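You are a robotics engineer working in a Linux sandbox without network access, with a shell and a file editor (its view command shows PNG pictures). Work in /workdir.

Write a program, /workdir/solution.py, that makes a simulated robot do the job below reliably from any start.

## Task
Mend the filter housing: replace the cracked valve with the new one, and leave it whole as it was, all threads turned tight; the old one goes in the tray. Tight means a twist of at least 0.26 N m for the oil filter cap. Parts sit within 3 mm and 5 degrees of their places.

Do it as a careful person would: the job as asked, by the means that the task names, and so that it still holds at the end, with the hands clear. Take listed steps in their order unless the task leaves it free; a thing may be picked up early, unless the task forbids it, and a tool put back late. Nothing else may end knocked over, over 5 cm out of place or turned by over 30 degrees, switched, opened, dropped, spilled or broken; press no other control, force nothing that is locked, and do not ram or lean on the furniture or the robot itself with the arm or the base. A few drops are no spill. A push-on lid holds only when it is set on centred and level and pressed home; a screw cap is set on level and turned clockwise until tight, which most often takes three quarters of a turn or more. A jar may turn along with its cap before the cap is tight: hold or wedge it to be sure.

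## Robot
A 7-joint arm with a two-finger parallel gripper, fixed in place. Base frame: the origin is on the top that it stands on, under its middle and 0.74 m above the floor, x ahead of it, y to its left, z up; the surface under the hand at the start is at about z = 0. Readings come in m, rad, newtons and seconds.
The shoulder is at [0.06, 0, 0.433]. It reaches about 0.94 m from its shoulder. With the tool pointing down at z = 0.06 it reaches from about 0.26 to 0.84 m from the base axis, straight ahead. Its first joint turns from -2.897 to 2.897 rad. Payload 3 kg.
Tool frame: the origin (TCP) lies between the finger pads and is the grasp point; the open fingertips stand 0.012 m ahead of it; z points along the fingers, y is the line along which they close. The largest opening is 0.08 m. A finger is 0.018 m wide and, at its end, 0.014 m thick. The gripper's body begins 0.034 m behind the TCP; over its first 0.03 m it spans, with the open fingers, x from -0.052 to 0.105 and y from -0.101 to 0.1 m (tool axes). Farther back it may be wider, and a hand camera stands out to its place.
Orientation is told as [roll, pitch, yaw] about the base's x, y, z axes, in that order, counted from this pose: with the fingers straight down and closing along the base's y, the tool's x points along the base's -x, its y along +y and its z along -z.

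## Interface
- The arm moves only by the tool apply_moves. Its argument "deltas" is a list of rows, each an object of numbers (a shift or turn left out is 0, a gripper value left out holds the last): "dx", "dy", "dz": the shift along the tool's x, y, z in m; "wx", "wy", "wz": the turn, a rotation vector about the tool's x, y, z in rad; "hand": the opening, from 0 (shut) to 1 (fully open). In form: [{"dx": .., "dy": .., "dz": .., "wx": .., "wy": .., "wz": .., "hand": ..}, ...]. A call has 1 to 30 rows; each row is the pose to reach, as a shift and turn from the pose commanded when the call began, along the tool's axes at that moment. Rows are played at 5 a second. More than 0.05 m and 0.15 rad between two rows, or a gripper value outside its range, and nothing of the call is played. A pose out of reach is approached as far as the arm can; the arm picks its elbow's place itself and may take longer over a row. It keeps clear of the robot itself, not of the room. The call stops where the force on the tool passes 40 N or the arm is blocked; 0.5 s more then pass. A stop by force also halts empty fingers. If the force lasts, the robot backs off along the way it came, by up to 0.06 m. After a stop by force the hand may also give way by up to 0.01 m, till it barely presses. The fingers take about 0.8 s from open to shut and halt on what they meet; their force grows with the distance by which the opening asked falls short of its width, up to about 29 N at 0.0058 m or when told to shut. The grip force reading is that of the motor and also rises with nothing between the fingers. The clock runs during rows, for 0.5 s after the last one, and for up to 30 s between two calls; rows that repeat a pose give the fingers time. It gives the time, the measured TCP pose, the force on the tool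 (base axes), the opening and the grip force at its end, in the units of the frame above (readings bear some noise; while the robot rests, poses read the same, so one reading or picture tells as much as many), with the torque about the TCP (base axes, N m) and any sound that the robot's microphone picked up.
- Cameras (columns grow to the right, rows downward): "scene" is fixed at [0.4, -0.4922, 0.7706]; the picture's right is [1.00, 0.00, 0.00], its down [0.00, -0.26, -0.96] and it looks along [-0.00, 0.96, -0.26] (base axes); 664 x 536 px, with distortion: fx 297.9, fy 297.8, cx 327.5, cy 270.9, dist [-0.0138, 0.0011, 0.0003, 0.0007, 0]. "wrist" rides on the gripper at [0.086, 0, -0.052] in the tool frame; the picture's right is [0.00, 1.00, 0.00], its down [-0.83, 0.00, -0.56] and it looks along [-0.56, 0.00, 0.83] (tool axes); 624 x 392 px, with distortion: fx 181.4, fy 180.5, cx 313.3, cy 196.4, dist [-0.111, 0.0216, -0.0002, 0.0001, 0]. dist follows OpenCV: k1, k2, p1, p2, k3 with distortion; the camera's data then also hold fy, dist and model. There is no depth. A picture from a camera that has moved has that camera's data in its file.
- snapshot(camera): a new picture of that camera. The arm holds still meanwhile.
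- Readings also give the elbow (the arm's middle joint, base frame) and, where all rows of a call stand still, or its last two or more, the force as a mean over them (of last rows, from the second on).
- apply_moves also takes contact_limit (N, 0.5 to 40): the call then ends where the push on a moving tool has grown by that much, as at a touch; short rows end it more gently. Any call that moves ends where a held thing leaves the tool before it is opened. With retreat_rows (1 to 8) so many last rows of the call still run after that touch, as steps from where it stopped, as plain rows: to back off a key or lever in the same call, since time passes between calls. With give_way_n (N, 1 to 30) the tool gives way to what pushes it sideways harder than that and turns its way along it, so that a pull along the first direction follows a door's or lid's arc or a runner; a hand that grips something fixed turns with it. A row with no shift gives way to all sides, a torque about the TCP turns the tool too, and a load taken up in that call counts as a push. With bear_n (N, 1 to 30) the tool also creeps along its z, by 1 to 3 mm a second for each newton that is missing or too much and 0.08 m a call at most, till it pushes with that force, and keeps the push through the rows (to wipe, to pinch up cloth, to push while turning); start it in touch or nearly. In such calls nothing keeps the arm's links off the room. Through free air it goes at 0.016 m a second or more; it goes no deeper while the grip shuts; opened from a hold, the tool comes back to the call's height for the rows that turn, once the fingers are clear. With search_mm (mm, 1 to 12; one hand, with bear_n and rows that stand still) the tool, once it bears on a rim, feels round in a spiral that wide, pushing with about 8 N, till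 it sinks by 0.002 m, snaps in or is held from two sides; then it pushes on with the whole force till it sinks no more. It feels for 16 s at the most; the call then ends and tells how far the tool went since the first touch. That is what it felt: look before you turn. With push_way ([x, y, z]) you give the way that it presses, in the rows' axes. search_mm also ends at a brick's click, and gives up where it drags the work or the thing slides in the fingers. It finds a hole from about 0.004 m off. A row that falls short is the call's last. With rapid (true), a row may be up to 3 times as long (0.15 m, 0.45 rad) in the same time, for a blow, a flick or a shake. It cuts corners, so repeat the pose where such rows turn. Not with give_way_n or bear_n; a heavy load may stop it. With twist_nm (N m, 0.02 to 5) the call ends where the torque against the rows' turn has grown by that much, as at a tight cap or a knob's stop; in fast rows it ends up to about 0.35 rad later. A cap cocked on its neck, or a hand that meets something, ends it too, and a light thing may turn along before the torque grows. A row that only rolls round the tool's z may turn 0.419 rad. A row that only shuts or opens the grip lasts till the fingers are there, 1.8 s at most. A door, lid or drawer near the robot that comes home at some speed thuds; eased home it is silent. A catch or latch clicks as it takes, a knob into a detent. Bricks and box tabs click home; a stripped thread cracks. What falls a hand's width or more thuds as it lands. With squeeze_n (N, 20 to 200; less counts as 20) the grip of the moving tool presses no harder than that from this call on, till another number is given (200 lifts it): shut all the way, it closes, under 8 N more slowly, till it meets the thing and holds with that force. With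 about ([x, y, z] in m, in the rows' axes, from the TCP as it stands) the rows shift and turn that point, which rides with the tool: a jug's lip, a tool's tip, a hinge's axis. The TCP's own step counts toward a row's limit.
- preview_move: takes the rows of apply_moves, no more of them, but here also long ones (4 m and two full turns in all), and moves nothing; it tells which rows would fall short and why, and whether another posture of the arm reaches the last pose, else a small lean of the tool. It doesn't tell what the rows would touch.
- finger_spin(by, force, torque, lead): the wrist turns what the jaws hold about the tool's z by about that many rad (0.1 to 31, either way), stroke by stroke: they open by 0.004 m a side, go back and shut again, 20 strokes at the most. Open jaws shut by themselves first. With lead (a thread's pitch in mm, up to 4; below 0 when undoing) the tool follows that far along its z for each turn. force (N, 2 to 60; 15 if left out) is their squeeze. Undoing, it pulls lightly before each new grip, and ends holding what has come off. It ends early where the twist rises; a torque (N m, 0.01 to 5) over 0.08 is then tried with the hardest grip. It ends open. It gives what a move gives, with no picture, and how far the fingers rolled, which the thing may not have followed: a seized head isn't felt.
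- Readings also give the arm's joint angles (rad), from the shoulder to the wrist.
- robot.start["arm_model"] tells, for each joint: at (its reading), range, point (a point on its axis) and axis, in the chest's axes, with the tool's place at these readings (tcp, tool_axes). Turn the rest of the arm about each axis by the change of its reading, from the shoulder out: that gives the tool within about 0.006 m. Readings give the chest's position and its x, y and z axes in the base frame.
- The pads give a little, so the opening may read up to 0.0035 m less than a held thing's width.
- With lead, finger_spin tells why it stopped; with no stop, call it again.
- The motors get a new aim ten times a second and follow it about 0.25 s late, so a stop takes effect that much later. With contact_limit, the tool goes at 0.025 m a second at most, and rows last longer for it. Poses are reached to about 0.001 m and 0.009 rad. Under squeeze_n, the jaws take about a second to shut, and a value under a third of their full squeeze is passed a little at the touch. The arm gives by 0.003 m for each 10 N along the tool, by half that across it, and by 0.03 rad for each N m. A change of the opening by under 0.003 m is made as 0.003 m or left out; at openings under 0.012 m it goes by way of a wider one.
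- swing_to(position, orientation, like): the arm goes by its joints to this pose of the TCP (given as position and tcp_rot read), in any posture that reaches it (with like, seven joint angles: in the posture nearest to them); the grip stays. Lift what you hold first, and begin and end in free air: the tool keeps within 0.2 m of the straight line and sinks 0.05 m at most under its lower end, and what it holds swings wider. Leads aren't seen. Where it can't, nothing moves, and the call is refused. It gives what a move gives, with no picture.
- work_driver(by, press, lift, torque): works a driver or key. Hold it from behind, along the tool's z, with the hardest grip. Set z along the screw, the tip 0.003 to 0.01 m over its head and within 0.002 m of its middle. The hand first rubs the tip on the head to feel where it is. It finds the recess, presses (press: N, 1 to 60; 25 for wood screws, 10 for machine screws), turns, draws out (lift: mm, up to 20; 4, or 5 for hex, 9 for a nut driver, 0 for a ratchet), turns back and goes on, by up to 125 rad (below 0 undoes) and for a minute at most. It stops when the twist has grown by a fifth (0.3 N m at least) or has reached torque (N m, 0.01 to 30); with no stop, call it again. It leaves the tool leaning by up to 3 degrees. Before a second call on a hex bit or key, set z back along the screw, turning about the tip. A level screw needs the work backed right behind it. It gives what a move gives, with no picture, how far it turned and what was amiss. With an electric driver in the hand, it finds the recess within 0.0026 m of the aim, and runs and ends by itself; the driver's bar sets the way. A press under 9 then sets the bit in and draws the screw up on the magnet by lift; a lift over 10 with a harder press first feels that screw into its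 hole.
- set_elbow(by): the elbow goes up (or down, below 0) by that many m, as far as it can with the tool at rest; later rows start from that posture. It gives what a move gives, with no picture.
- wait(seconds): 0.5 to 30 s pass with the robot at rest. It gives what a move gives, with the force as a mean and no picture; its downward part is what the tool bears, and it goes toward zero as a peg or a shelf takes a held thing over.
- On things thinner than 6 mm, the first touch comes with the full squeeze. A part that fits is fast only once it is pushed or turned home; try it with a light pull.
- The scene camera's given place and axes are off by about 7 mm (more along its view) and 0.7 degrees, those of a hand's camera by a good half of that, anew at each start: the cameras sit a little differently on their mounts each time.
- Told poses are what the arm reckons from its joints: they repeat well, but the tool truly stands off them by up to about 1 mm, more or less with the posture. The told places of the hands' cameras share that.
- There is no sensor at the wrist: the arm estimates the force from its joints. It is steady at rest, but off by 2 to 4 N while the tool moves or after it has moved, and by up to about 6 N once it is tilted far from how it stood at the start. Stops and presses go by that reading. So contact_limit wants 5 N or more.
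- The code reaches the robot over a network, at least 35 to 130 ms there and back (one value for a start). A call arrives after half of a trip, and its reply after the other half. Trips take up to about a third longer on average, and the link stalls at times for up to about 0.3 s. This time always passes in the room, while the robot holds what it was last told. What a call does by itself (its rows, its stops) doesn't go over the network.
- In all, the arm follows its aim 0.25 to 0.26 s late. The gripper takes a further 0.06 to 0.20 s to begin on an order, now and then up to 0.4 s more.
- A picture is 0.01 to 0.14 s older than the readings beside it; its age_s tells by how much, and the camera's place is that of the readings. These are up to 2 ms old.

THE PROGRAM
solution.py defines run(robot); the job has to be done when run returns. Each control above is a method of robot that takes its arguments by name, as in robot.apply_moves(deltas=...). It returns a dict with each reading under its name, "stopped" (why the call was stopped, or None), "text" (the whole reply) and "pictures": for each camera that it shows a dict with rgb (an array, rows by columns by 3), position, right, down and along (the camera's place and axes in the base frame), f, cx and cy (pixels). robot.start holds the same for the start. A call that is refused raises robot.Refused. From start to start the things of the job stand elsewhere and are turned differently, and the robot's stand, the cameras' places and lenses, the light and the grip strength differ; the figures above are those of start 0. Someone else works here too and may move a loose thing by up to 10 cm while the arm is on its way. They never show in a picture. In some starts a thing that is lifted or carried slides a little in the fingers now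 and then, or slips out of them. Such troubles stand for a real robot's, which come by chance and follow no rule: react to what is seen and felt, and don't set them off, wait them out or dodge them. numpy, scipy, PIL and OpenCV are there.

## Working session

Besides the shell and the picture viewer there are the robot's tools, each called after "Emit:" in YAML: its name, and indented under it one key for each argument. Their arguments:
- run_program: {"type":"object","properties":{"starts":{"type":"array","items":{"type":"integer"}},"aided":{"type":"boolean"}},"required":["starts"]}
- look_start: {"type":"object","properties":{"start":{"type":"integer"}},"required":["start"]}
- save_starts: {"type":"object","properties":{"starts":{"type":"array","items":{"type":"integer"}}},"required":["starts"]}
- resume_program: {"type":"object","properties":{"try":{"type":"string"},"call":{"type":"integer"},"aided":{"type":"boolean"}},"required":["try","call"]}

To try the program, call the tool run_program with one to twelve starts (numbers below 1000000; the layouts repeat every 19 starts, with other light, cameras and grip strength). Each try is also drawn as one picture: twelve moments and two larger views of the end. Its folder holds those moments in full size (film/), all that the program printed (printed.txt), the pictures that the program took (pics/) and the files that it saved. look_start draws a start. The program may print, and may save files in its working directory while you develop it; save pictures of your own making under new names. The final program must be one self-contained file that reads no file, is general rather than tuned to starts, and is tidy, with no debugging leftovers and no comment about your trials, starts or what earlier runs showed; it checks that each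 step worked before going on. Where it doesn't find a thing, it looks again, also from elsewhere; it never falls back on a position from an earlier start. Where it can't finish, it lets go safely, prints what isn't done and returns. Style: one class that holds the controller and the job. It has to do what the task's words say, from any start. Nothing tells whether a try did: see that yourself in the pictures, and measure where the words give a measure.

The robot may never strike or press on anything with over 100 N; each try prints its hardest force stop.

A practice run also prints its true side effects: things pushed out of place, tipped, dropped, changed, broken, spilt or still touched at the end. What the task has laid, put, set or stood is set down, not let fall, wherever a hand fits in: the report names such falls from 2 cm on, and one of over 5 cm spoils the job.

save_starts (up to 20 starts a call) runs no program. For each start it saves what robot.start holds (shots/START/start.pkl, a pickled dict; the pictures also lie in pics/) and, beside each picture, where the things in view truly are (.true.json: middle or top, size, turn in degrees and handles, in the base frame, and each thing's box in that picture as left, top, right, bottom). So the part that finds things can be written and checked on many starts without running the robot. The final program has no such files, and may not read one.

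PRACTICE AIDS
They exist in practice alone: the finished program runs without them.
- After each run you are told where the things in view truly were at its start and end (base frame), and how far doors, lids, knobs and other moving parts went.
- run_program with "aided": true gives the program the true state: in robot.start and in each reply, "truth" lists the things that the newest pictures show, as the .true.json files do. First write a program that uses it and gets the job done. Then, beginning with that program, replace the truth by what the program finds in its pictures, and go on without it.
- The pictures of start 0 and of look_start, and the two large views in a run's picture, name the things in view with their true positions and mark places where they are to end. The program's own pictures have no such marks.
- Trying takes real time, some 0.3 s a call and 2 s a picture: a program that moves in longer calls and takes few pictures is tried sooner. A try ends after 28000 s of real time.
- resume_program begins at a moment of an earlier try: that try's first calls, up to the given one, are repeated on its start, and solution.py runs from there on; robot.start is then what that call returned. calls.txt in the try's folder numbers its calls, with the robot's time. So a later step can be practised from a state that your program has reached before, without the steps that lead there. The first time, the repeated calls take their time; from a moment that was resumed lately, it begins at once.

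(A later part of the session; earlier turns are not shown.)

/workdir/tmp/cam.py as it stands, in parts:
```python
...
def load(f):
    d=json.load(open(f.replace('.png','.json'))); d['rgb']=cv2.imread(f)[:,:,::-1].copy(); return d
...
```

View /workdir/tmp/s.png

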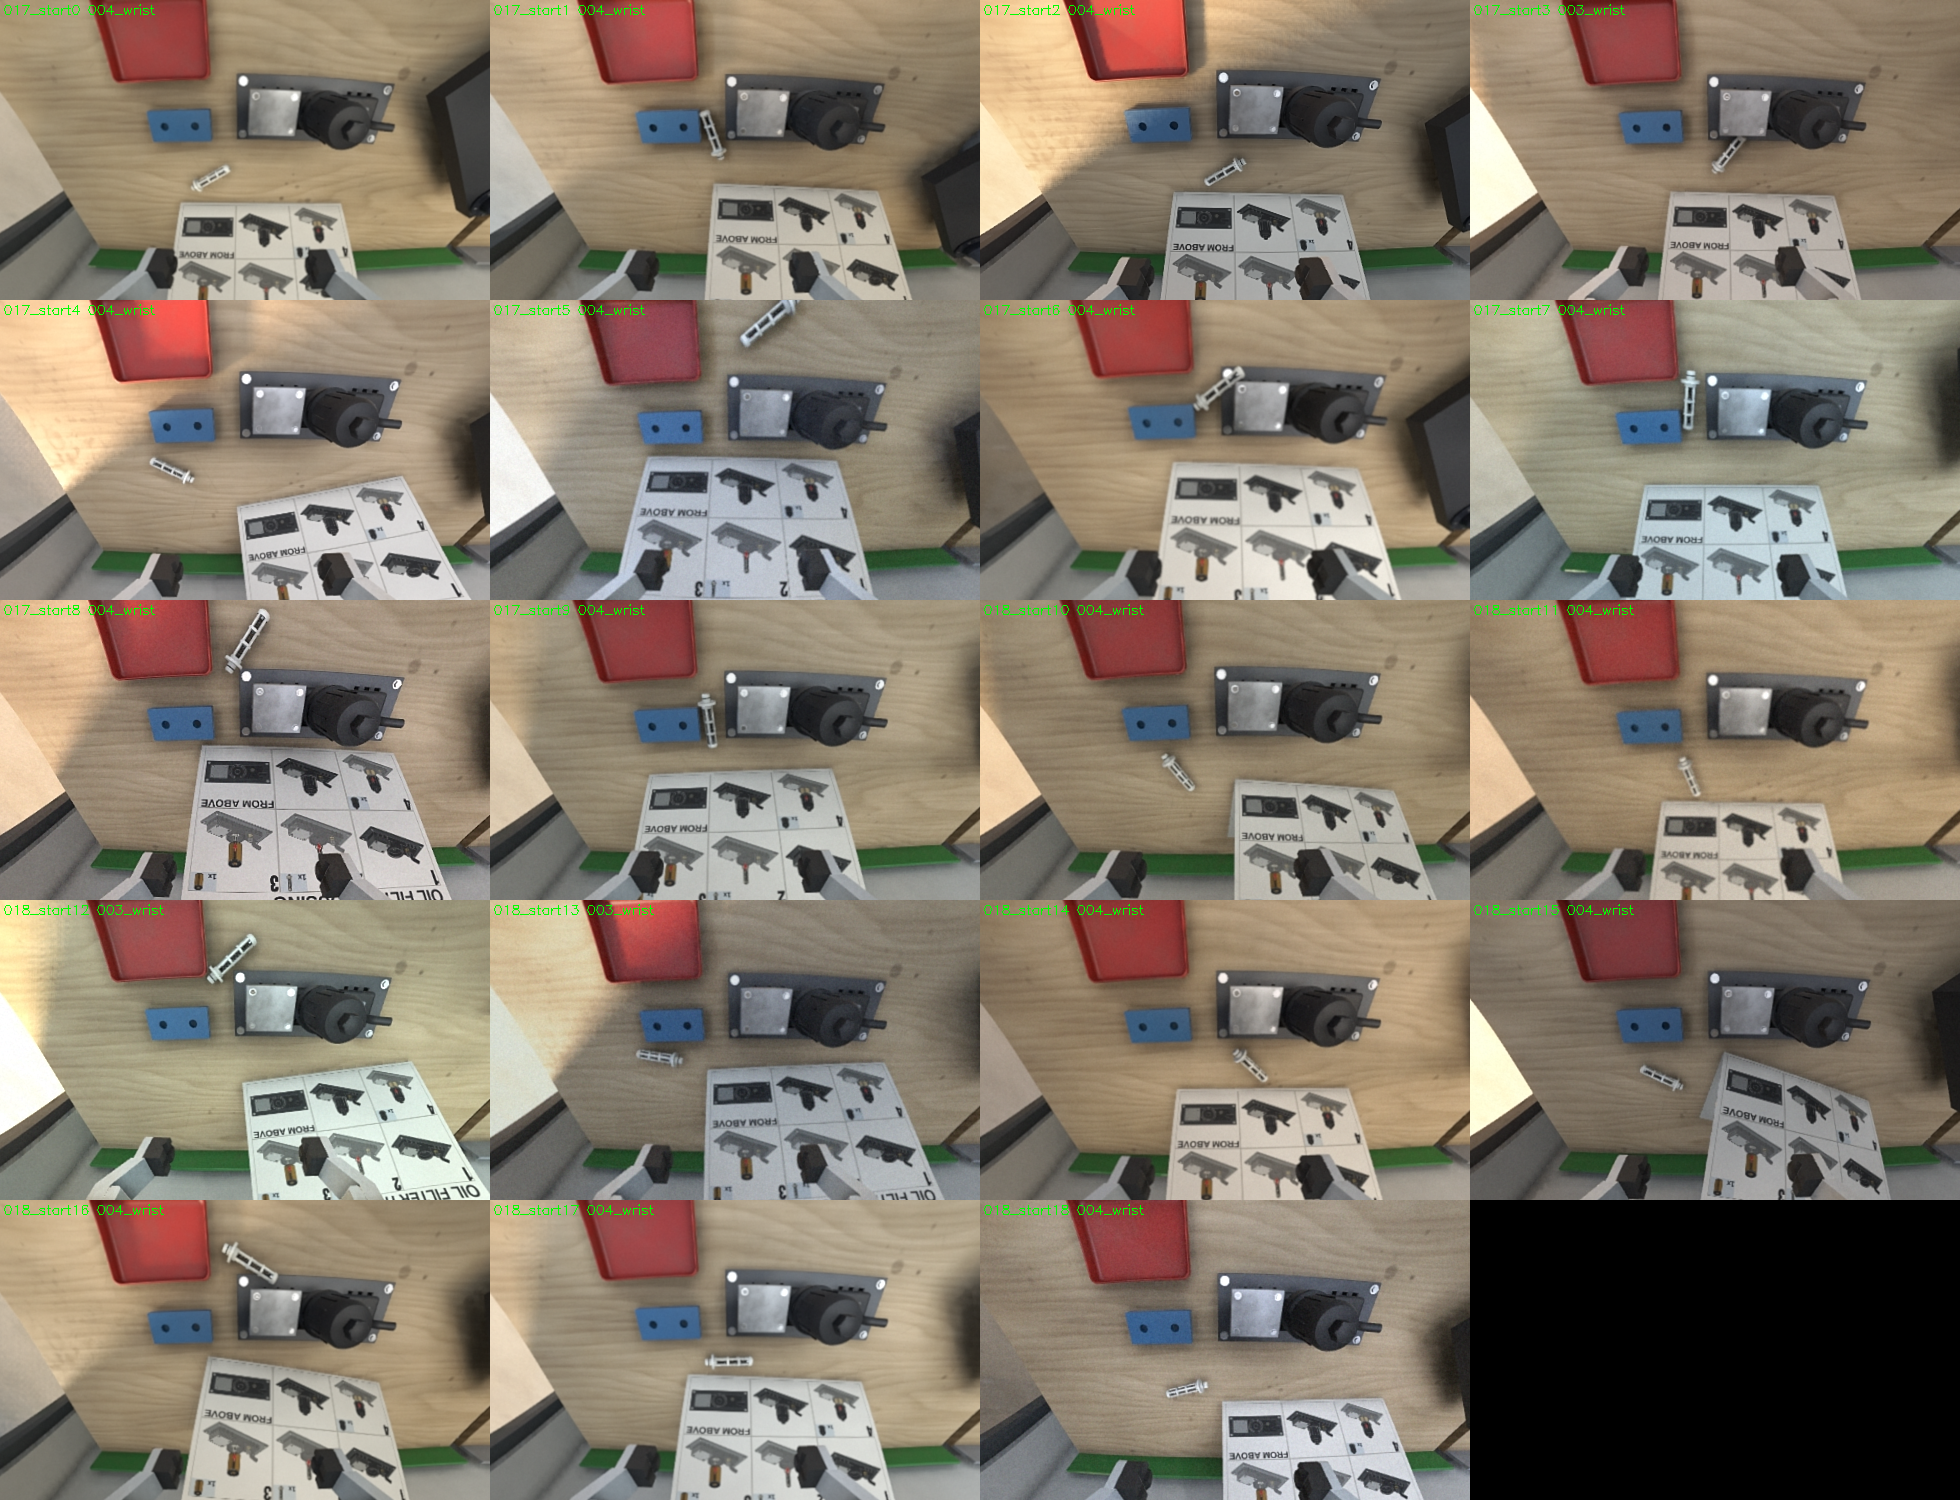

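View /workdir/tmp/s2.png

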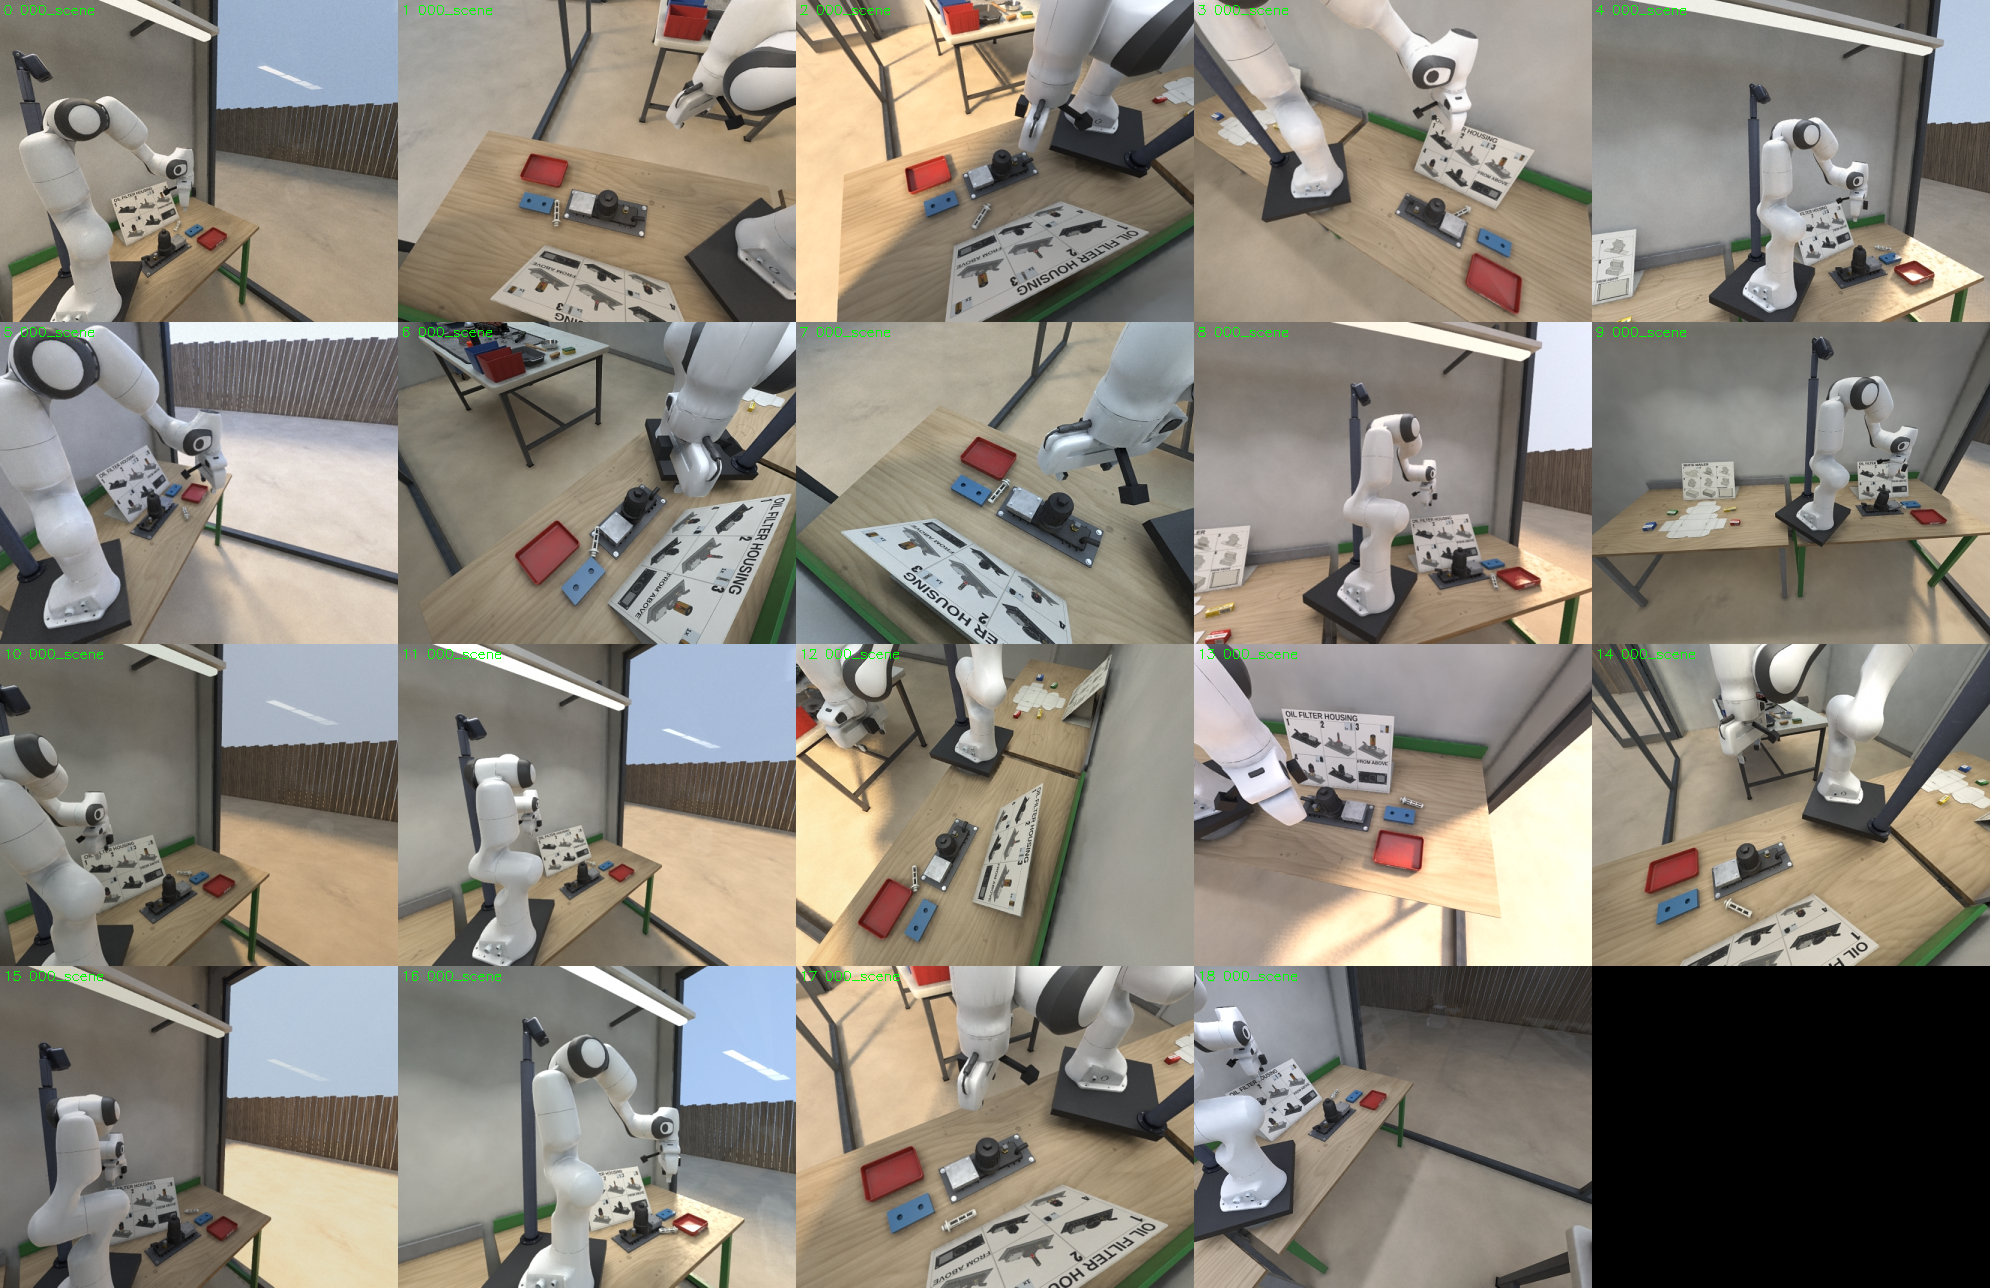

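```bash
cd /workdir
python3 - <<'E'
import pickle,numpy as np,cv2,glob
S={int(f.split('start')[1].split('/')[0]):pickle.load(open(f,'rb')) for f in glob.glob('runs/01[78]_start*/survey.pkl')}
for k in sorted(S):
    d=S[k]; t0={t['name']:t for t in d['start']['truth']}
    for l in d['log']:
        for t in l['truth']:
            if 'centre' in t and t['name'] in t0 and np.linalg.norm(np.array(t['centre'])-t0[t['name']]['centre'])>0.003: print(k,t['name'],t['centre'],t0[t['name']]['centre'])
d=S[2]
a=cv2.resize(d['log'][1]['pic']['rgb'][90:240,190:440],None,fx=4,fy=4,interpolation=cv2.INTER_CUBIC)
b=cv2.resize(d['log'][3]['pic']['rgb'][70:220,185:435],None,fx=4,fy=4,interpolation=cv2.INTER_CUBIC)
c=cv2.resize(d['log'][2]['pic']['rgb'][0:200,190:440],None,fx=4,fy=4,interpolation=cv2.INTER_CUBIC)
e=cv2.resize(d['log'][4]['pic']['rgb'][20:220,140:390],None,fx=4,fy=4,interpolation=cv2.INTER_CUBIC)
im=np.vstack([np.hstack([a,b]),np.hstack([c,e])]); im=(255*(im/255.)**0.6).astype(np.uint8)
cv2.imwrite('tmp/s.png',im[:,:,::-1])
E
```

```text
(no output)
```

View /workdir/tmp/s.png

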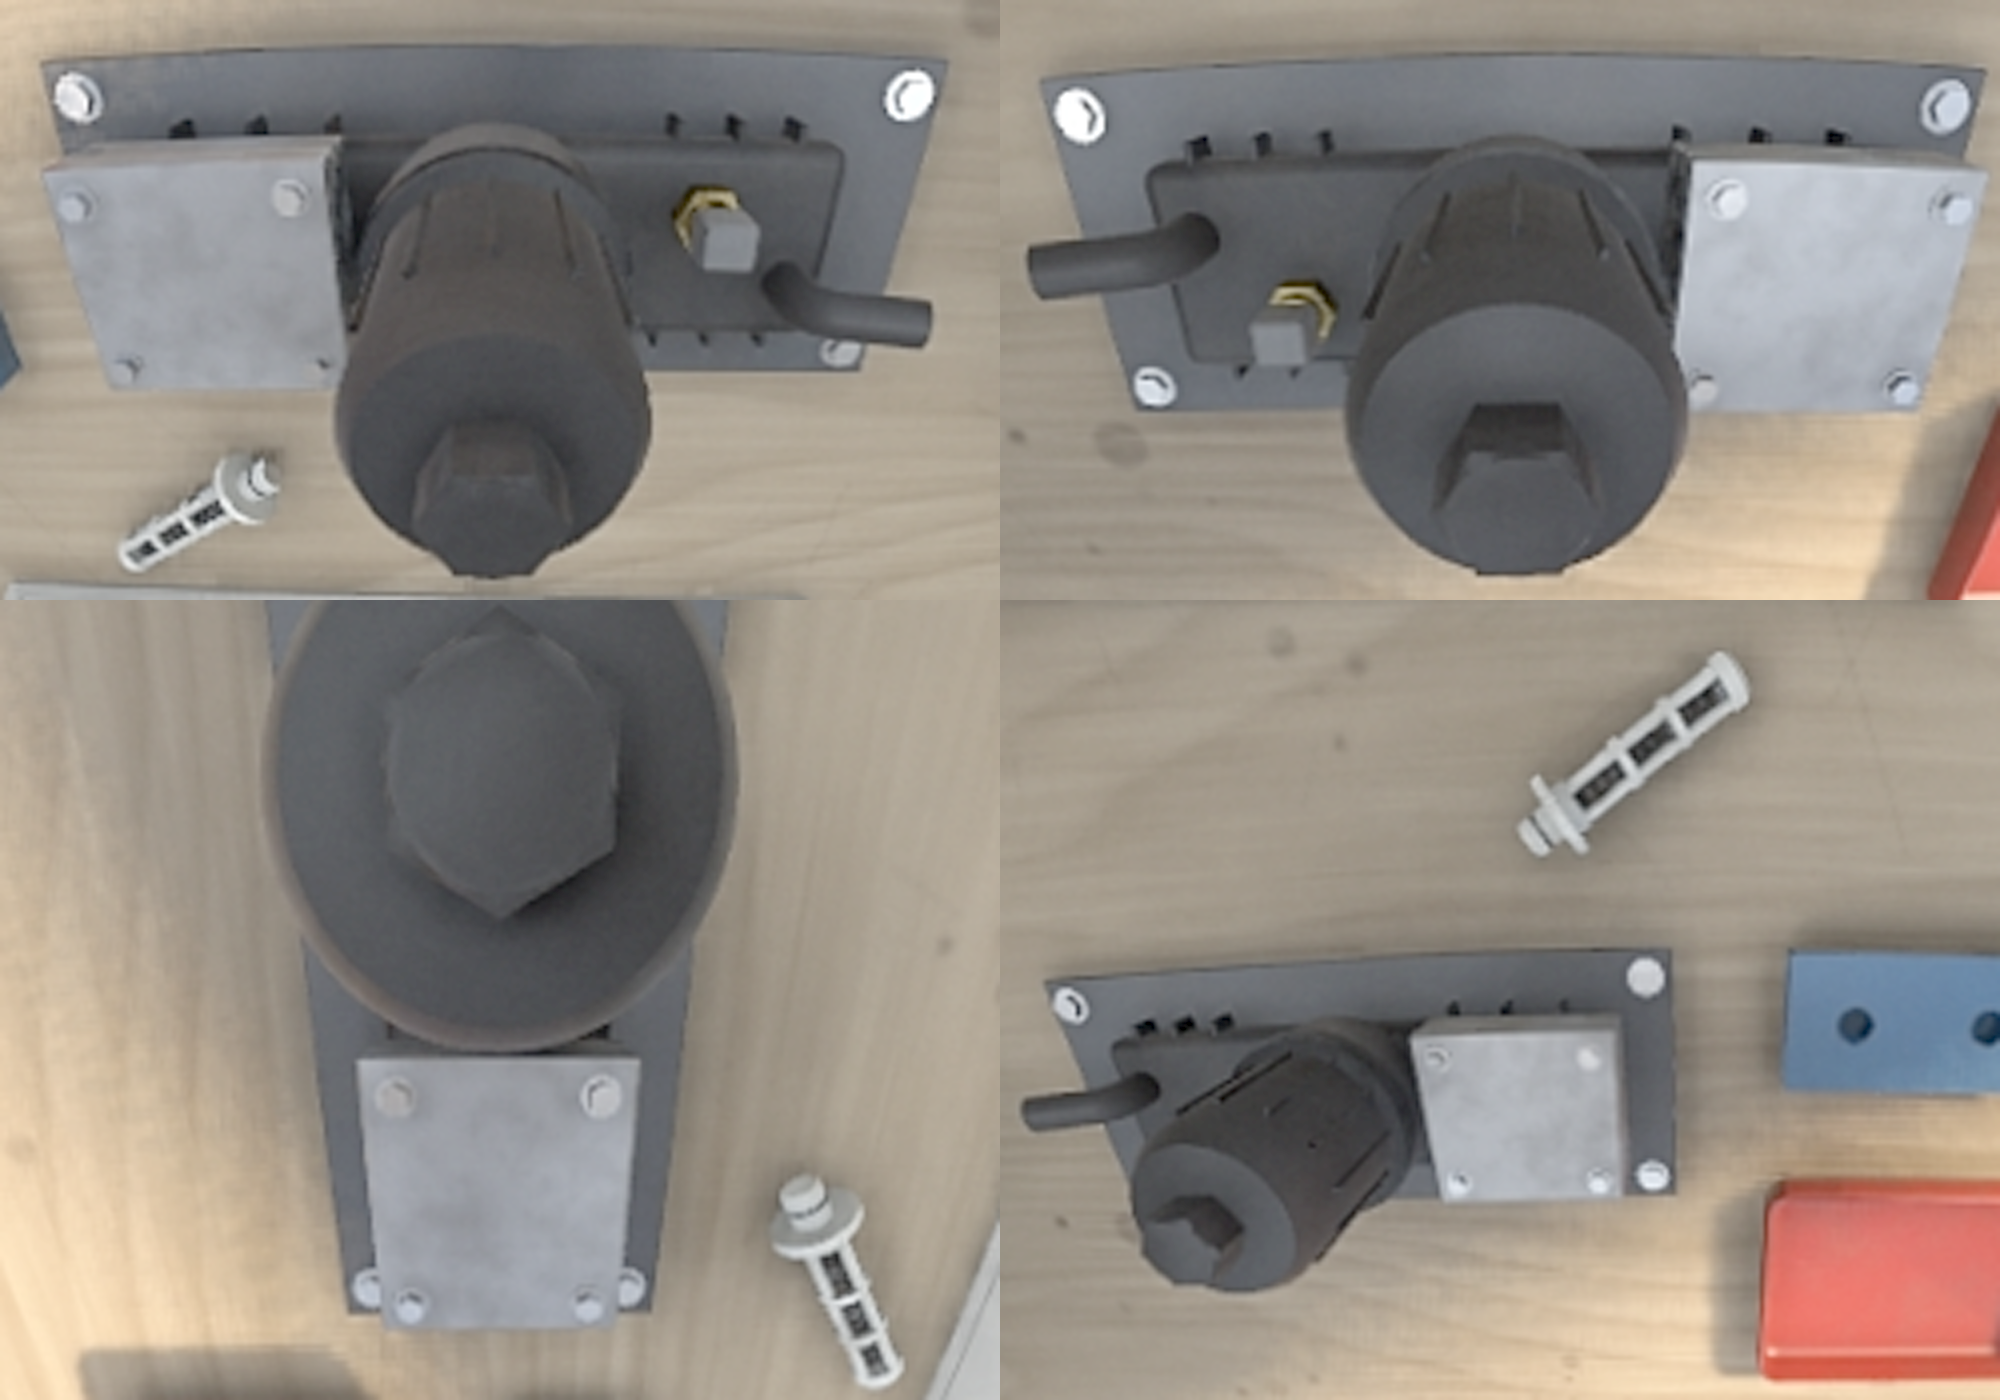

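```bash
cd /workdir; cat > tmp/data.py <<'E'
import pickle,numpy as np,glob
from scipy.spatial.transform import Rotation as Rot
S={int(f.split('start')[1].split('/')[0]):pickle.load(open(f,'rb')) for f in glob.glob('/workdir/runs/01[78]_start*/survey.pkl')}
def frame(d):
    T={t['name']:t for t in d['start']['truth']}; c=T['oil filter cap']
    return np.r_[c['centre'][:2],0],np.radians(c['yaw']),T
E
python3 - <<'E'
import sys; sys.path.insert(0,'tmp')
from data import *; from cam import *
np.set_printoptions(precision=4,suppress=True)
d=S[2]; c,yaw,T=frame(d); W=Rot.from_euler('z',yaw).as_matrix()
off={1:(0,0,190,90),3:(1000,0,185,70),2:(0,600,190,0),4:(1000,600,140,20)}
def tri(obs):
    A=np.zeros((3,3));b=np.zeros(3)
    for v,(x,y) in obs.items():
        o=off[v]; p=d['log'][v]['pic']; r=ray(p,[((x-o[0]+.5)/4-.5+o[2],(y-o[1]+.5)/4-.5+o[3])])[0]; M=np.eye(3)-np.outer(r,r); A+=M;b+=M@p['position']
    return W.T@(np.linalg.solve(A,b)-c)
print('blk+-',tri({1:(45,168),3:(1918,410),2:(383,1330),4:(1620,1197)}))
print('blk++',tri({1:(110,388),3:(1988,170),2:(615,1330),4:(1618,1030)}))
print('blk-+',tri({3:(1692,160),2:(640,1060),4:(1413,1038)}))
print('blk--',tri({1:(330,165),2:(358,1060),4:(1445,1200)}))
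print('pipe',tri({1:(930,325),3:(1032,272),4:(1025,1113)}))
print('sensor',tri({1:(730,248),3:(1280,342)}))
print('plate--',tri({1:(948,62),3:(1137,408)}))
print('plate-+',tri({1:(860,371),3:(1042,78),4:(1046,982)}))
print('plate++',tri({3:(1985,70),2:(652,1312),4:(1671,949)}))
print('plate+-',tri({1:(42,63),2:(348,1312),4:(1676,1193)}))
print('body--',tri({1:(840,150),3:(1193,360)}))
print('body-+',tri({3:(1150,165),4:(1115,1042)}))
print('hex',tri({1:(492,525),3:(1517,515),2:(503,762)}))
E
```

```text
blk+- [ 0.1285 -0.0362  0.0582]
blk++ [0.1302 0.0378 0.0565]
blk-+ [0.0468 0.0375 0.058 ]
blk-- [ 0.0462 -0.0365  0.0569]
pipe [-0.1406  0.0122  0.0584]
sensor [-0.0695 -0.0122  0.0577]
plate-- [-0.154  -0.061   0.0013]
plate-+ [-0.1532  0.0603  0.0034]
plate++ [0.1499 0.0617 0.0079]
plate+- [ 0.151  -0.0598  0.0048]
body-- [-0.1154 -0.0332  0.0188]
body-+ [-0.1132  0.0339  0.0224]
hex [-0.0004  0.0001  0.1662]
```

```bash
cd /workdir; python3 - <<'E'
import sys; sys.path.insert(0,'tmp')
from data import *
np.set_printoptions(precision=3,suppress=True,linewidth=200)
for k in sorted(S):
    d=S[k]; c,yaw,T=frame(d); W=Rot.from_euler('z',yaw).as_matrix(); s=d['start']; p=s['pictures']['scene']
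    print(k,'cap',c[:2],round(np.degrees(yaw)),'tcp',W.T@(s['position']-c),np.degrees(s['tcp_rot']).round(),'cam',W.T@(p['position']-c),p['f'],p['model'],np.array(p['dist'])[:2])
print(S[0]['start']['arm_model']['range'])
E
```

```text
0 cap [0.23  0.364] 45 tcp [ 0.065 -0.113  0.34 ] [0. 0. 0.] cam [-0.485 -0.726  0.771] 297.9 radial [-0.014  0.001]
1 cap [0.406 0.329] 45 tcp [-0.179 -0.199  0.348] [0. 0. 0.] cam [-0.01   0.248  0.766] 342.7 radial [-0.014  0.001]
2 cap [0.3   0.364] 45 tcp [-0.059  0.046  0.299] [0. 0. 0.] cam [0.144 0.255 0.606] 265.9 radial [-0.014  0.001]
3 cap [ 0.47  -0.265] -45 tcp [-0.111  0.198  0.346] [0. 0. 0.] cam [-0.013 -0.339  0.766] 289.1 radial [-0.014  0.001]
4 cap [0.336 0.4  ] 45 tcp [-0.015  0.029  0.328] [-0.  0.  0.] cam [-0.694 -0.78   0.771] 337.9 radial [-0.014  0.001]
5 cap [0.336 0.4  ] 45 tcp [-0.044 -0.312  0.318] [0. 0. 0.] cam [-0.712 -0.552  0.768] 348.8 radial [-0.014  0.001]
6 cap [0.265 0.329] 45 tcp [-0.003  0.058  0.298] [0. 0. 0.] cam [0.319 0.128 0.606] 310.2 radial [-0.014  0.001]
7 cap [0.23  0.435] 45 tcp [-0.005 -0.007  0.279] [0. 0. 0.] cam [0.027 0.276 0.606] 347.9 radial [-0.014  0.001]
8 cap [0.301 0.435] 45 tcp [-0.068  0.233  0.342] [0. 0. 0.] cam [-0.589 -0.723  0.612] 290.3 radial [-0.014  0.001]
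9 cap [0.265 0.47 ] 45 tcp [-0.026 -0.054  0.314] [ 0. -0.  0.] cam [-0.696 -0.88   0.768] 268.6 radial [-0.014  0.001]
10 cap [0.265 0.47 ] 45 tcp [-0.25   0.164  0.328] [0. 0. 0.] cam [-0.585 -0.776  0.771] 350.2 radial [-0.014  0.001]
11 cap [0.265 0.47 ] 45 tcp [-0.21   0.248  0.36 ] [0. 0. 0.] cam [-0.585 -0.775  0.771] 270.1 radial [-0.014  0.001]
12 cap [ 0.145 -0.52 ] -90 tcp [-0.179 -0.348  0.352] [ 0.  0. -0.] cam [0.126 0.253 0.766] 301.0 radial [-0.014  0.001]
13 cap [ 0.4   -0.265] -45 tcp [ 0.015 -0.107  0.284] [0. 0. 0.] cam [ 0.272 -0.268  0.606] 273.1 radial [-0.014  0.001]
14 cap [0.265 0.47 ] 45 tcp [-0.109 -0.224  0.358] [0. 0. 0.] cam [-0.027  0.274  0.607] 251.3 radial [-0.014  0.001]
15 cap [0.265 0.4  ] 45 tcp [-0.166  0.34   0.307] [0. 0. 0.] cam [-0.535 -0.726  0.771] 300.4 radial [-0.014  0.001]
16 cap [0.3   0.435] 45 tcp [-0.029 -0.153  0.361] [ 0. -0.  0.] cam [-0.713 -0.598  0.612] 308.6 radial [-0.014  0.001]
17 cap [0.3   0.435] 45 tcp [-0.035 -0.079  0.278] [0. 0. 0.] cam [0.093 0.205 0.606] 322.0 radial [-0.014  0.001]
18 cap [0.336 0.4  ] 45 tcp [-0.12  0.28  0.31] [0. 0. 0.] cam [-0.586 -0.679  0.767] 315.6 radial [-0.014  0.001]
[[-2.86234, 2.86234], [-1.72788, 1.72788], [-2.86234, 2.86234], [0.10472, 3.03687], [-2.86234, 2.86234], [-0.57596, 3.12414], [-3.64774, 2.07694]]
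```

Emit:
save_starts:
  starts: [19,20,21,22,23,24,25,26,27,28,29,30,31,32,33,34,35,36,37]

```text
shots/19: start.pkl, pics/000_scene.true.json, pics/000_wrist.true.json
shots/20: start.pkl, pics/000_scene.true.json, pics/000_wrist.true.json
shots/21: start.pkl, pics/000_scene.true.json, pics/000_wrist.true.json
shots/22: start.pkl, pics/000_scene.true.json, pics/000_wrist.true.json
shots/23: start.pkl, pics/000_scene.true.json, pics/000_wrist.true.json
shots/24: start.pkl, pics/000_scene.true.json, pics/000_wrist.true.json
shots/25: start.pkl, pics/000_scene.true.json, pics/000_wrist.true.json
shots/26: start.pkl, pics/000_scene.true.json, pics/000_wrist.true.json
shots/27: start.pkl, pics/000_scene.true.json, pics/000_wrist.true.json
shots/28: start.pkl, pics/000_scene.true.json, pics/000_wrist.true.json
shots/29: start.pkl, pics/000_scene.true.json, pics/000_wrist.true.json
shots/30: start.pkl, pics/000_scene.true.json, pics/000_wrist.true.json
shots/31: start.pkl, pics/000_scene.true.json, pics/000_wrist.true.json
shots/32: start.pkl, pics/000_scene.true.json, pics/000_wrist.true.json
shots/33: start.pkl, pics/000_scene.true.json, pics/000_wrist.true.json
shots/34: start.pkl, pics/000_scene.true.json, pics/000_wrist.true.json
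shots/35: start.pkl, pics/000_scene.true.json, pics/000_wrist.true.json
shots/36: start.pkl, pics/000_scene.true.json, pics/000_wrist.true.json
shots/37: start.pkl, pics/000_scene.true.json, pics/000_wrist.true.json
```

```bash
cd /workdir; python3 - <<'E'
import sys; sys.path.insert(0,'tmp')
from data import *
np.set_printoptions(precision=3,suppress=True,linewidth=200)
for k in range(19,38):
    s=pickle.load(open(f'shots/{k}/start.pkl','rb')); import json
    T={t['name']:t for f in ('scene','wrist') for t in (lambda j: j if isinstance(j,list) else j.get('things',j))(json.load(open(f'shots/{k}/pics/000_{f}.true.json')))}
    c=np.r_[T['oil filter cap']['centre'][:2],0]; yaw=np.radians(T['oil filter cap']['yaw']); W=Rot.from_euler('z',yaw).as_matrix(); p=s['pictures']['scene']
    print(k,'cap',c[:2],round(np.degrees(yaw)),'tcp',W.T@(s['position']-c),'cam',W.T@(p['position']-c),p['f'],p['rgb'].shape,'valve',W.T@(T['new valve']['centre']-c) if 'new valve' in T else None, s['pictures']['wrist']['f'])
E
```

```text
19 cap [0.23  0.364] 45 tcp [-0.149  0.23   0.376] cam [-0.489 -0.724  0.769] 303.0 (536, 664, 3) valve [0.211 0.148 0.013] 181.4
20 cap [0.407 0.329] 45 tcp [-0.083  0.273  0.358] cam [0.221 0.232 0.765] 280.5 (536, 664, 3) valve [0.174 0.049 0.013] 181.4
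21 cap [0.301 0.364] 45 tcp [-0.014 -0.289  0.316] cam [0.269 0.129 0.606] 254.2 (536, 664, 3) valve [0.135 0.132 0.013] 181.4
22 cap [ 0.47  -0.265] -45 tcp [-0.04  -0.215  0.326] cam [ 0.219 -0.319  0.606] 348.1 (536, 664, 3) valve [0.109 0.088 0.016] 181.4
23 cap [0.336 0.4  ] 45 tcp [-0.103  0.202  0.28 ] cam [-0.587 -0.678  0.767] 319.1 (536, 664, 3) valve [0.3   0.126 0.013] 181.4
24 cap [0.336 0.4  ] 45 tcp [-0.043  0.043  0.312] cam [-0.818 -0.659  0.768] 280.7 (536, 664, 3) valve [ 0.083 -0.137  0.013] 181.4
25 cap [0.265 0.329] 45 tcp [-0.045  0.053  0.344] cam [0.313 0.124 0.598] 314.0 (536, 664, 3) valve [ 0.156 -0.024  0.016] 181.4
26 cap [0.23  0.435] 45 tcp [ 0.014 -0.286  0.355] cam [-0.663 -0.653  0.766] 312.0 (536, 664, 3) valve [ 0.18  -0.014  0.013] 181.4
27 cap [0.3   0.435] 45 tcp [-0.06  -0.269  0.366] cam [-0.819 -0.704  0.77 ] 302.0 (536, 664, 3) valve [ 0.139 -0.095  0.013] 181.4
28 cap [0.265 0.47 ] 45 tcp [-0.023 -0.362  0.338] cam [-0.713 -0.648  0.612] 271.2 (536, 664, 3) valve [0.18  0.026 0.013] 181.4
29 cap [0.265 0.47 ] 45 tcp [-0.104 -0.099  0.307] cam [ 0.116 -0.073  0.603] 268.7 (536, 664, 3) valve [0.233 0.137 0.013] 181.4
30 cap [0.265 0.47 ] 45 tcp [-0.096 -0.021  0.318] cam [0.22  0.033 0.765] 282.0 (536, 664, 3) valve [0.191 0.143 0.013] 181.4
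31 cap [ 0.145 -0.52 ] -90 tcp [-0.204  0.181  0.325] cam [ 0.128 -0.094  0.765] 286.1 (536, 664, 3) valve [ 0.154 -0.076  0.013] 181.4
32 cap [ 0.4   -0.265] -45 tcp [ 0.011 -0.159  0.296] cam [ 0.269 -0.271  0.605] 274.5 (536, 664, 3) valve [0.301 0.097 0.013] 181.4
33 cap [0.265 0.47 ] 45 tcp [ 0.002 -0.348  0.277] cam [-0.132  0.17   0.765] 277.8 (536, 664, 3) valve [0.08  0.117 0.013] 181.4
34 cap [0.265 0.4  ] 45 tcp [-0.133  0.068  0.374] cam [-0.536 -0.727  0.768] 337.4 (536, 664, 3) valve [0.254 0.145 0.013] 181.4
35 cap [0.3   0.435] 45 tcp [-0.092  0.052  0.371] cam [-0.583 -0.729  0.77 ] 299.1 (536, 664, 3) valve [ 0.127 -0.075  0.016] 181.4
36 cap [0.3   0.435] 45 tcp [-0.066  0.124  0.275] cam [0.22  0.08  0.605] 309.4 (536, 664, 3) valve [0.145 0.111 0.013] 181.4
37 cap [0.336 0.4  ] 45 tcp [-0.055  0.248  0.299] cam [0.22  0.132 0.605] 242.6 (536, 664, 3) valve [0.222 0.168 0.013] 181.4
```

```bash
cd /workdir; mkdir -p dev; cat > dev/p1.py <<'E'
import numpy as np, cv2
from types import SimpleNamespace
from scipy.spatial.transform import Rotation
from scipy.optimize import least_squares

def turn(axis, angle):
    return Rotation.from_euler(axis, angle).as_matrix()

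def make_view(picture, on_hand):
    rgb = np.asarray(picture['rgb'], np.float32)
    logs = np.log(rgb + 8.0)
    return SimpleNamespace(logs=logs, light=logs.mean(2), on_hand=on_hand,
        position=np.array(picture['position'], float),
        axes=np.column_stack([picture[k] for k in ('right', 'down', 'along')]),
        focal=np.array([picture['f'], picture.get('fy', picture['f'])]),
        centre=np.array([picture['cx'], picture['cy']]),
        dist=np.array(picture.get('dist', np.zeros(5)), float))

def to_pixels(view, local):
    depth = np.maximum(local[..., 2], 1e-3)
    x, y = local[..., 0] / depth, local[..., 1] / depth
    r2 = x * x + y * y
    k1, k2, p1, p2, k3 = view.dist
    gain = 1 + r2 * (k1 + r2 * (k2 + r2 * k3))
    uv = np.stack([x * gain + 2 * p1 * x * y + p2 * (r2 + 2 * x * x), y * gain + p1 * (r2 + 2 * y * y) + 2 * p2 * x * y], -1) * view.focal + view.centre
    h, w = view.light.shape
    seen = (local[..., 2] > 0.01) & (r2 < 5) & (uv[..., 0] > 2) & (uv[..., 0] < w - 3) & (uv[..., 1] > 2) & (uv[..., 1] < h - 3)
    if view.on_hand:
        seen &= y < 0.22
    return uv, seen

def sample(image, uv):
    flat = uv.reshape(-1, 2).astype(np.float32)
    n=len(flat); pad=-n%1024
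    flat=np.pad(flat,((0,pad),(0,0))).reshape(-1,1024,2)
    out = cv2.remap(image, flat, None, cv2.INTER_LINEAR, borderMode=cv2.BORDER_REPLICATE)
    return out.reshape((-1,)+image.shape[2:])[:n].reshape(uv.shape[:-1] + image.shape[2:])

def coarse(view, centre):
    res = 0.005
    ax = np.arange(-0.7, 0.7, res)
    X, Y = np.meshgrid(ax + centre[0], ax + centre[1])
    def plan(z):
        uv, seen = to_pixels(view, (np.dstack([X, Y, np.full_like(X, z)]) - view.position) @ view.axes)
        return sample(view.logs, uv), seen
    low, seen = plan(0.004)
    light = low.mean(2)
    small = cv2.resize(np.uint8(np.clip(light * 45, 0, 255)), None, fx=.25, fy=.25, interpolation=cv2.INTER_AREA)
    ref = cv2.resize(cv2.medianBlur(small, 21), light.shape[::-1]).astype(np.float32) / 45
    def dark(z):
        logs, ok = plan(z)
        grey = np.clip(1.5 - np.ptp(logs, axis=2) / 0.5, 0, 1)
        return np.where(ok, np.clip((ref - logs.mean(2)) / 0.45, 0, 1)*grey, 0.4).astype(np.float32)
    d0, d1, d2 = dark(0.004), dark(0.058), dark(0.12)
    red = np.float32(seen & (low[..., 0] - low[..., 1] > 0.5))
    blue = np.float32(seen & (low[..., 2] - low[..., 0] > 0.3))
    k = np.arange(-38, 39) * res
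    kx, ky = np.meshgrid(k, k)
    mean = lambda m, kern: cv2.filter2D(m, -1, np.float32(kern / kern.sum()), borderType=cv2.BORDER_REPLICATE)
    near = lambda m, area: np.minimum(cv2.boxFilter(m, -1, (161, 161), normalize=False) * res * res / area, 1)
    base = mean(d2, np.hypot(kx, ky) < 0.035) + 0.25 * (near(red, 0.01) + near(blue, 0.004))
    best = np.full(X.shape, -9.0); yaws = np.zeros(X.shape)
    for yaw in np.radians(np.arange(-180, 180, 6)):
        u, v = kx * np.cos(yaw) + ky * np.sin(yaw), ky * np.cos(yaw) - kx * np.sin(yaw)
        out = np.maximum(np.abs(u) - 0.15, np.abs(v) - 0.06)
        block = (np.abs(u - 0.088) < 0.033) & (np.abs(v) < 0.03)
        score = base + 1.5*mean(d0, (out < 0) & ((u < 0.04) | (np.abs(v) > 0.04))) - 1.5*mean(d0, (out > 0.005) & (out < 0.03)) - mean(d1, block)
        yaws[score > best] = yaw
        best = np.maximum(best, score)
    found = []
    for _ in range(3):
        i = np.unravel_index(best.argmax(), best.shape)
        found.append((best[i], X[i], Y[i], yaws[i]))
        best[np.hypot(X - X[i], Y - Y[i]) < 0.12] = -9
    return found
E
cat > dev/t1.py <<'E'
import sys,pickle,time; sys.path[:0]=['dev','tmp']
from p1 import *
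from data import S,frame
for k in range(38):
    s=pickle.load(open(f'shots/{k}/start.pkl','rb')); c,yaw,_=frame(S[k%19]); out=[]
    t=time.time()
    for n in ('scene','wrist'):
        f=coarse(make_view(s['pictures'][n],n=='wrist'),s['position'])
        out.append('%s %.2f/%.2f err %4.0f %4.0f'%(n,f[0][0],f[1][0],1000*np.hypot(f[0][1]-c[0],f[0][2]-c[1]),np.degrees((f[0][3]-yaw+np.pi)%(2*np.pi)-np.pi)))
    print(k,*out,round(time.time()-t,1))
E
python3 dev/t1.py
```

```text
0 scene 2.36/1.86 err   21   -3 wrist 2.11/1.51 err    6    3 1.7
1 scene 2.57/1.91 err    8   -3 wrist 2.28/2.04 err   12   -3 1.7
2 scene 2.54/1.93 err    5   -3 wrist 2.16/1.81 err    6    3 1.7
3 scene 2.60/1.91 err    8    3 wrist 2.34/1.97 err   12    3 1.6
4 scene 2.52/1.99 err   40   -3 wrist 2.53/1.76 err    6   -3 1.6
5 scene 2.48/2.07 err   15   -3 wrist 1.81/1.36 err   94 -135 1.2
6 scene 2.48/2.09 err    2    3 wrist 2.33/1.80 err    9   -3 1.8
7 scene 2.52/1.76 err    7    3 wrist 2.35/1.50 err    7    3 1.4
8 scene 2.55/1.95 err    3   -3 wrist 1.60/1.49 err  335  -45 1.3
9 scene 2.58/1.99 err   24    3 wrist 2.44/1.62 err    5    3 1.4
10 scene 2.60/2.00 err    9   -3 wrist 1.48/1.30 err  145  129 1.7
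11 scene 2.60/2.02 err    9   -3 wrist 1.46/1.46 err  135  105 1.7
12 scene 2.55/1.69 err    9    0 wrist 1.72/1.63 err  545  -96 1.7
13 scene 2.47/1.84 err   15   -3 wrist 2.56/1.44 err    1    3 1.7
14 scene 2.59/1.77 err   11    3 wrist 2.36/1.84 err    5   -3 1.7
15 scene 2.61/1.88 err   18   -3 wrist 1.57/1.37 err  476  129 1.4
16 scene 2.39/2.12 err   21   -3 wrist 2.32/1.54 err   10    3 1.2
17 scene 2.48/1.81 err    6   -3 wrist 2.34/1.60 err    8    3 1.2
18 scene 2.62/2.07 err    4   -3 wrist 1.39/1.31 err  318   33 1.2
19 scene 2.45/2.05 err   22   -3 wrist 1.59/1.59 err   63  123 1.2
20 scene 2.58/1.59 err    1   -3 wrist 1.72/1.53 err  353  -45 1.2
21 scene 2.52/1.80 err   10    3 wrist 1.67/1.31 err   81  -93 1.2
22 scene 2.49/1.72 err    6    3 wrist 2.10/1.70 err   11   -3 1.2
23 scene 2.62/2.06 err    0   -3 wrist 1.47/1.33 err  112   75 1.2
24 scene 2.52/2.09 err   19   -3 wrist 2.31/1.72 err    4   -3 1.2
25 scene 2.53/1.91 err    6   -3 wrist 2.43/1.90 err    4   -3 1.2
26 scene 2.47/2.02 err    3   -3 wrist 1.63/1.41 err   78  -87 1.2
27 scene 2.48/2.13 err   22   -3 wrist 2.13/1.40 err    3    3 1.2
28 scene 2.53/2.07 err    8   -3 wrist 1.48/1.28 err  117 -123 1.2
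29 scene 2.40/1.76 err    7    3 wrist 2.24/2.08 err   22   -3 1.4
30 scene 2.57/1.82 err    8    3 wrist 2.16/2.14 err   93  177 1.2
31 scene 2.53/1.97 err   11    0 wrist 1.58/1.29 err   85  156 1.6
32 scene 2.52/1.86 err    5    3 wrist 2.42/1.64 err    7   -3 1.7
33 scene 2.66/2.06 err    9   -3 wrist 1.34/1.31 err  116 -111 1.7
34 scene 2.60/1.97 err   18   -3 wrist 2.18/1.83 err    4    3 1.8
35 scene 2.56/2.04 err    4   -3 wrist 2.44/2.10 err    7   -3 1.9
36 scene 2.56/1.93 err    4   -3 wrist 1.56/1.55 err   10    3 2.0
37 scene 2.63/1.71 err   12    3 wrist 1.46/1.40 err  335  -45 1.9
```

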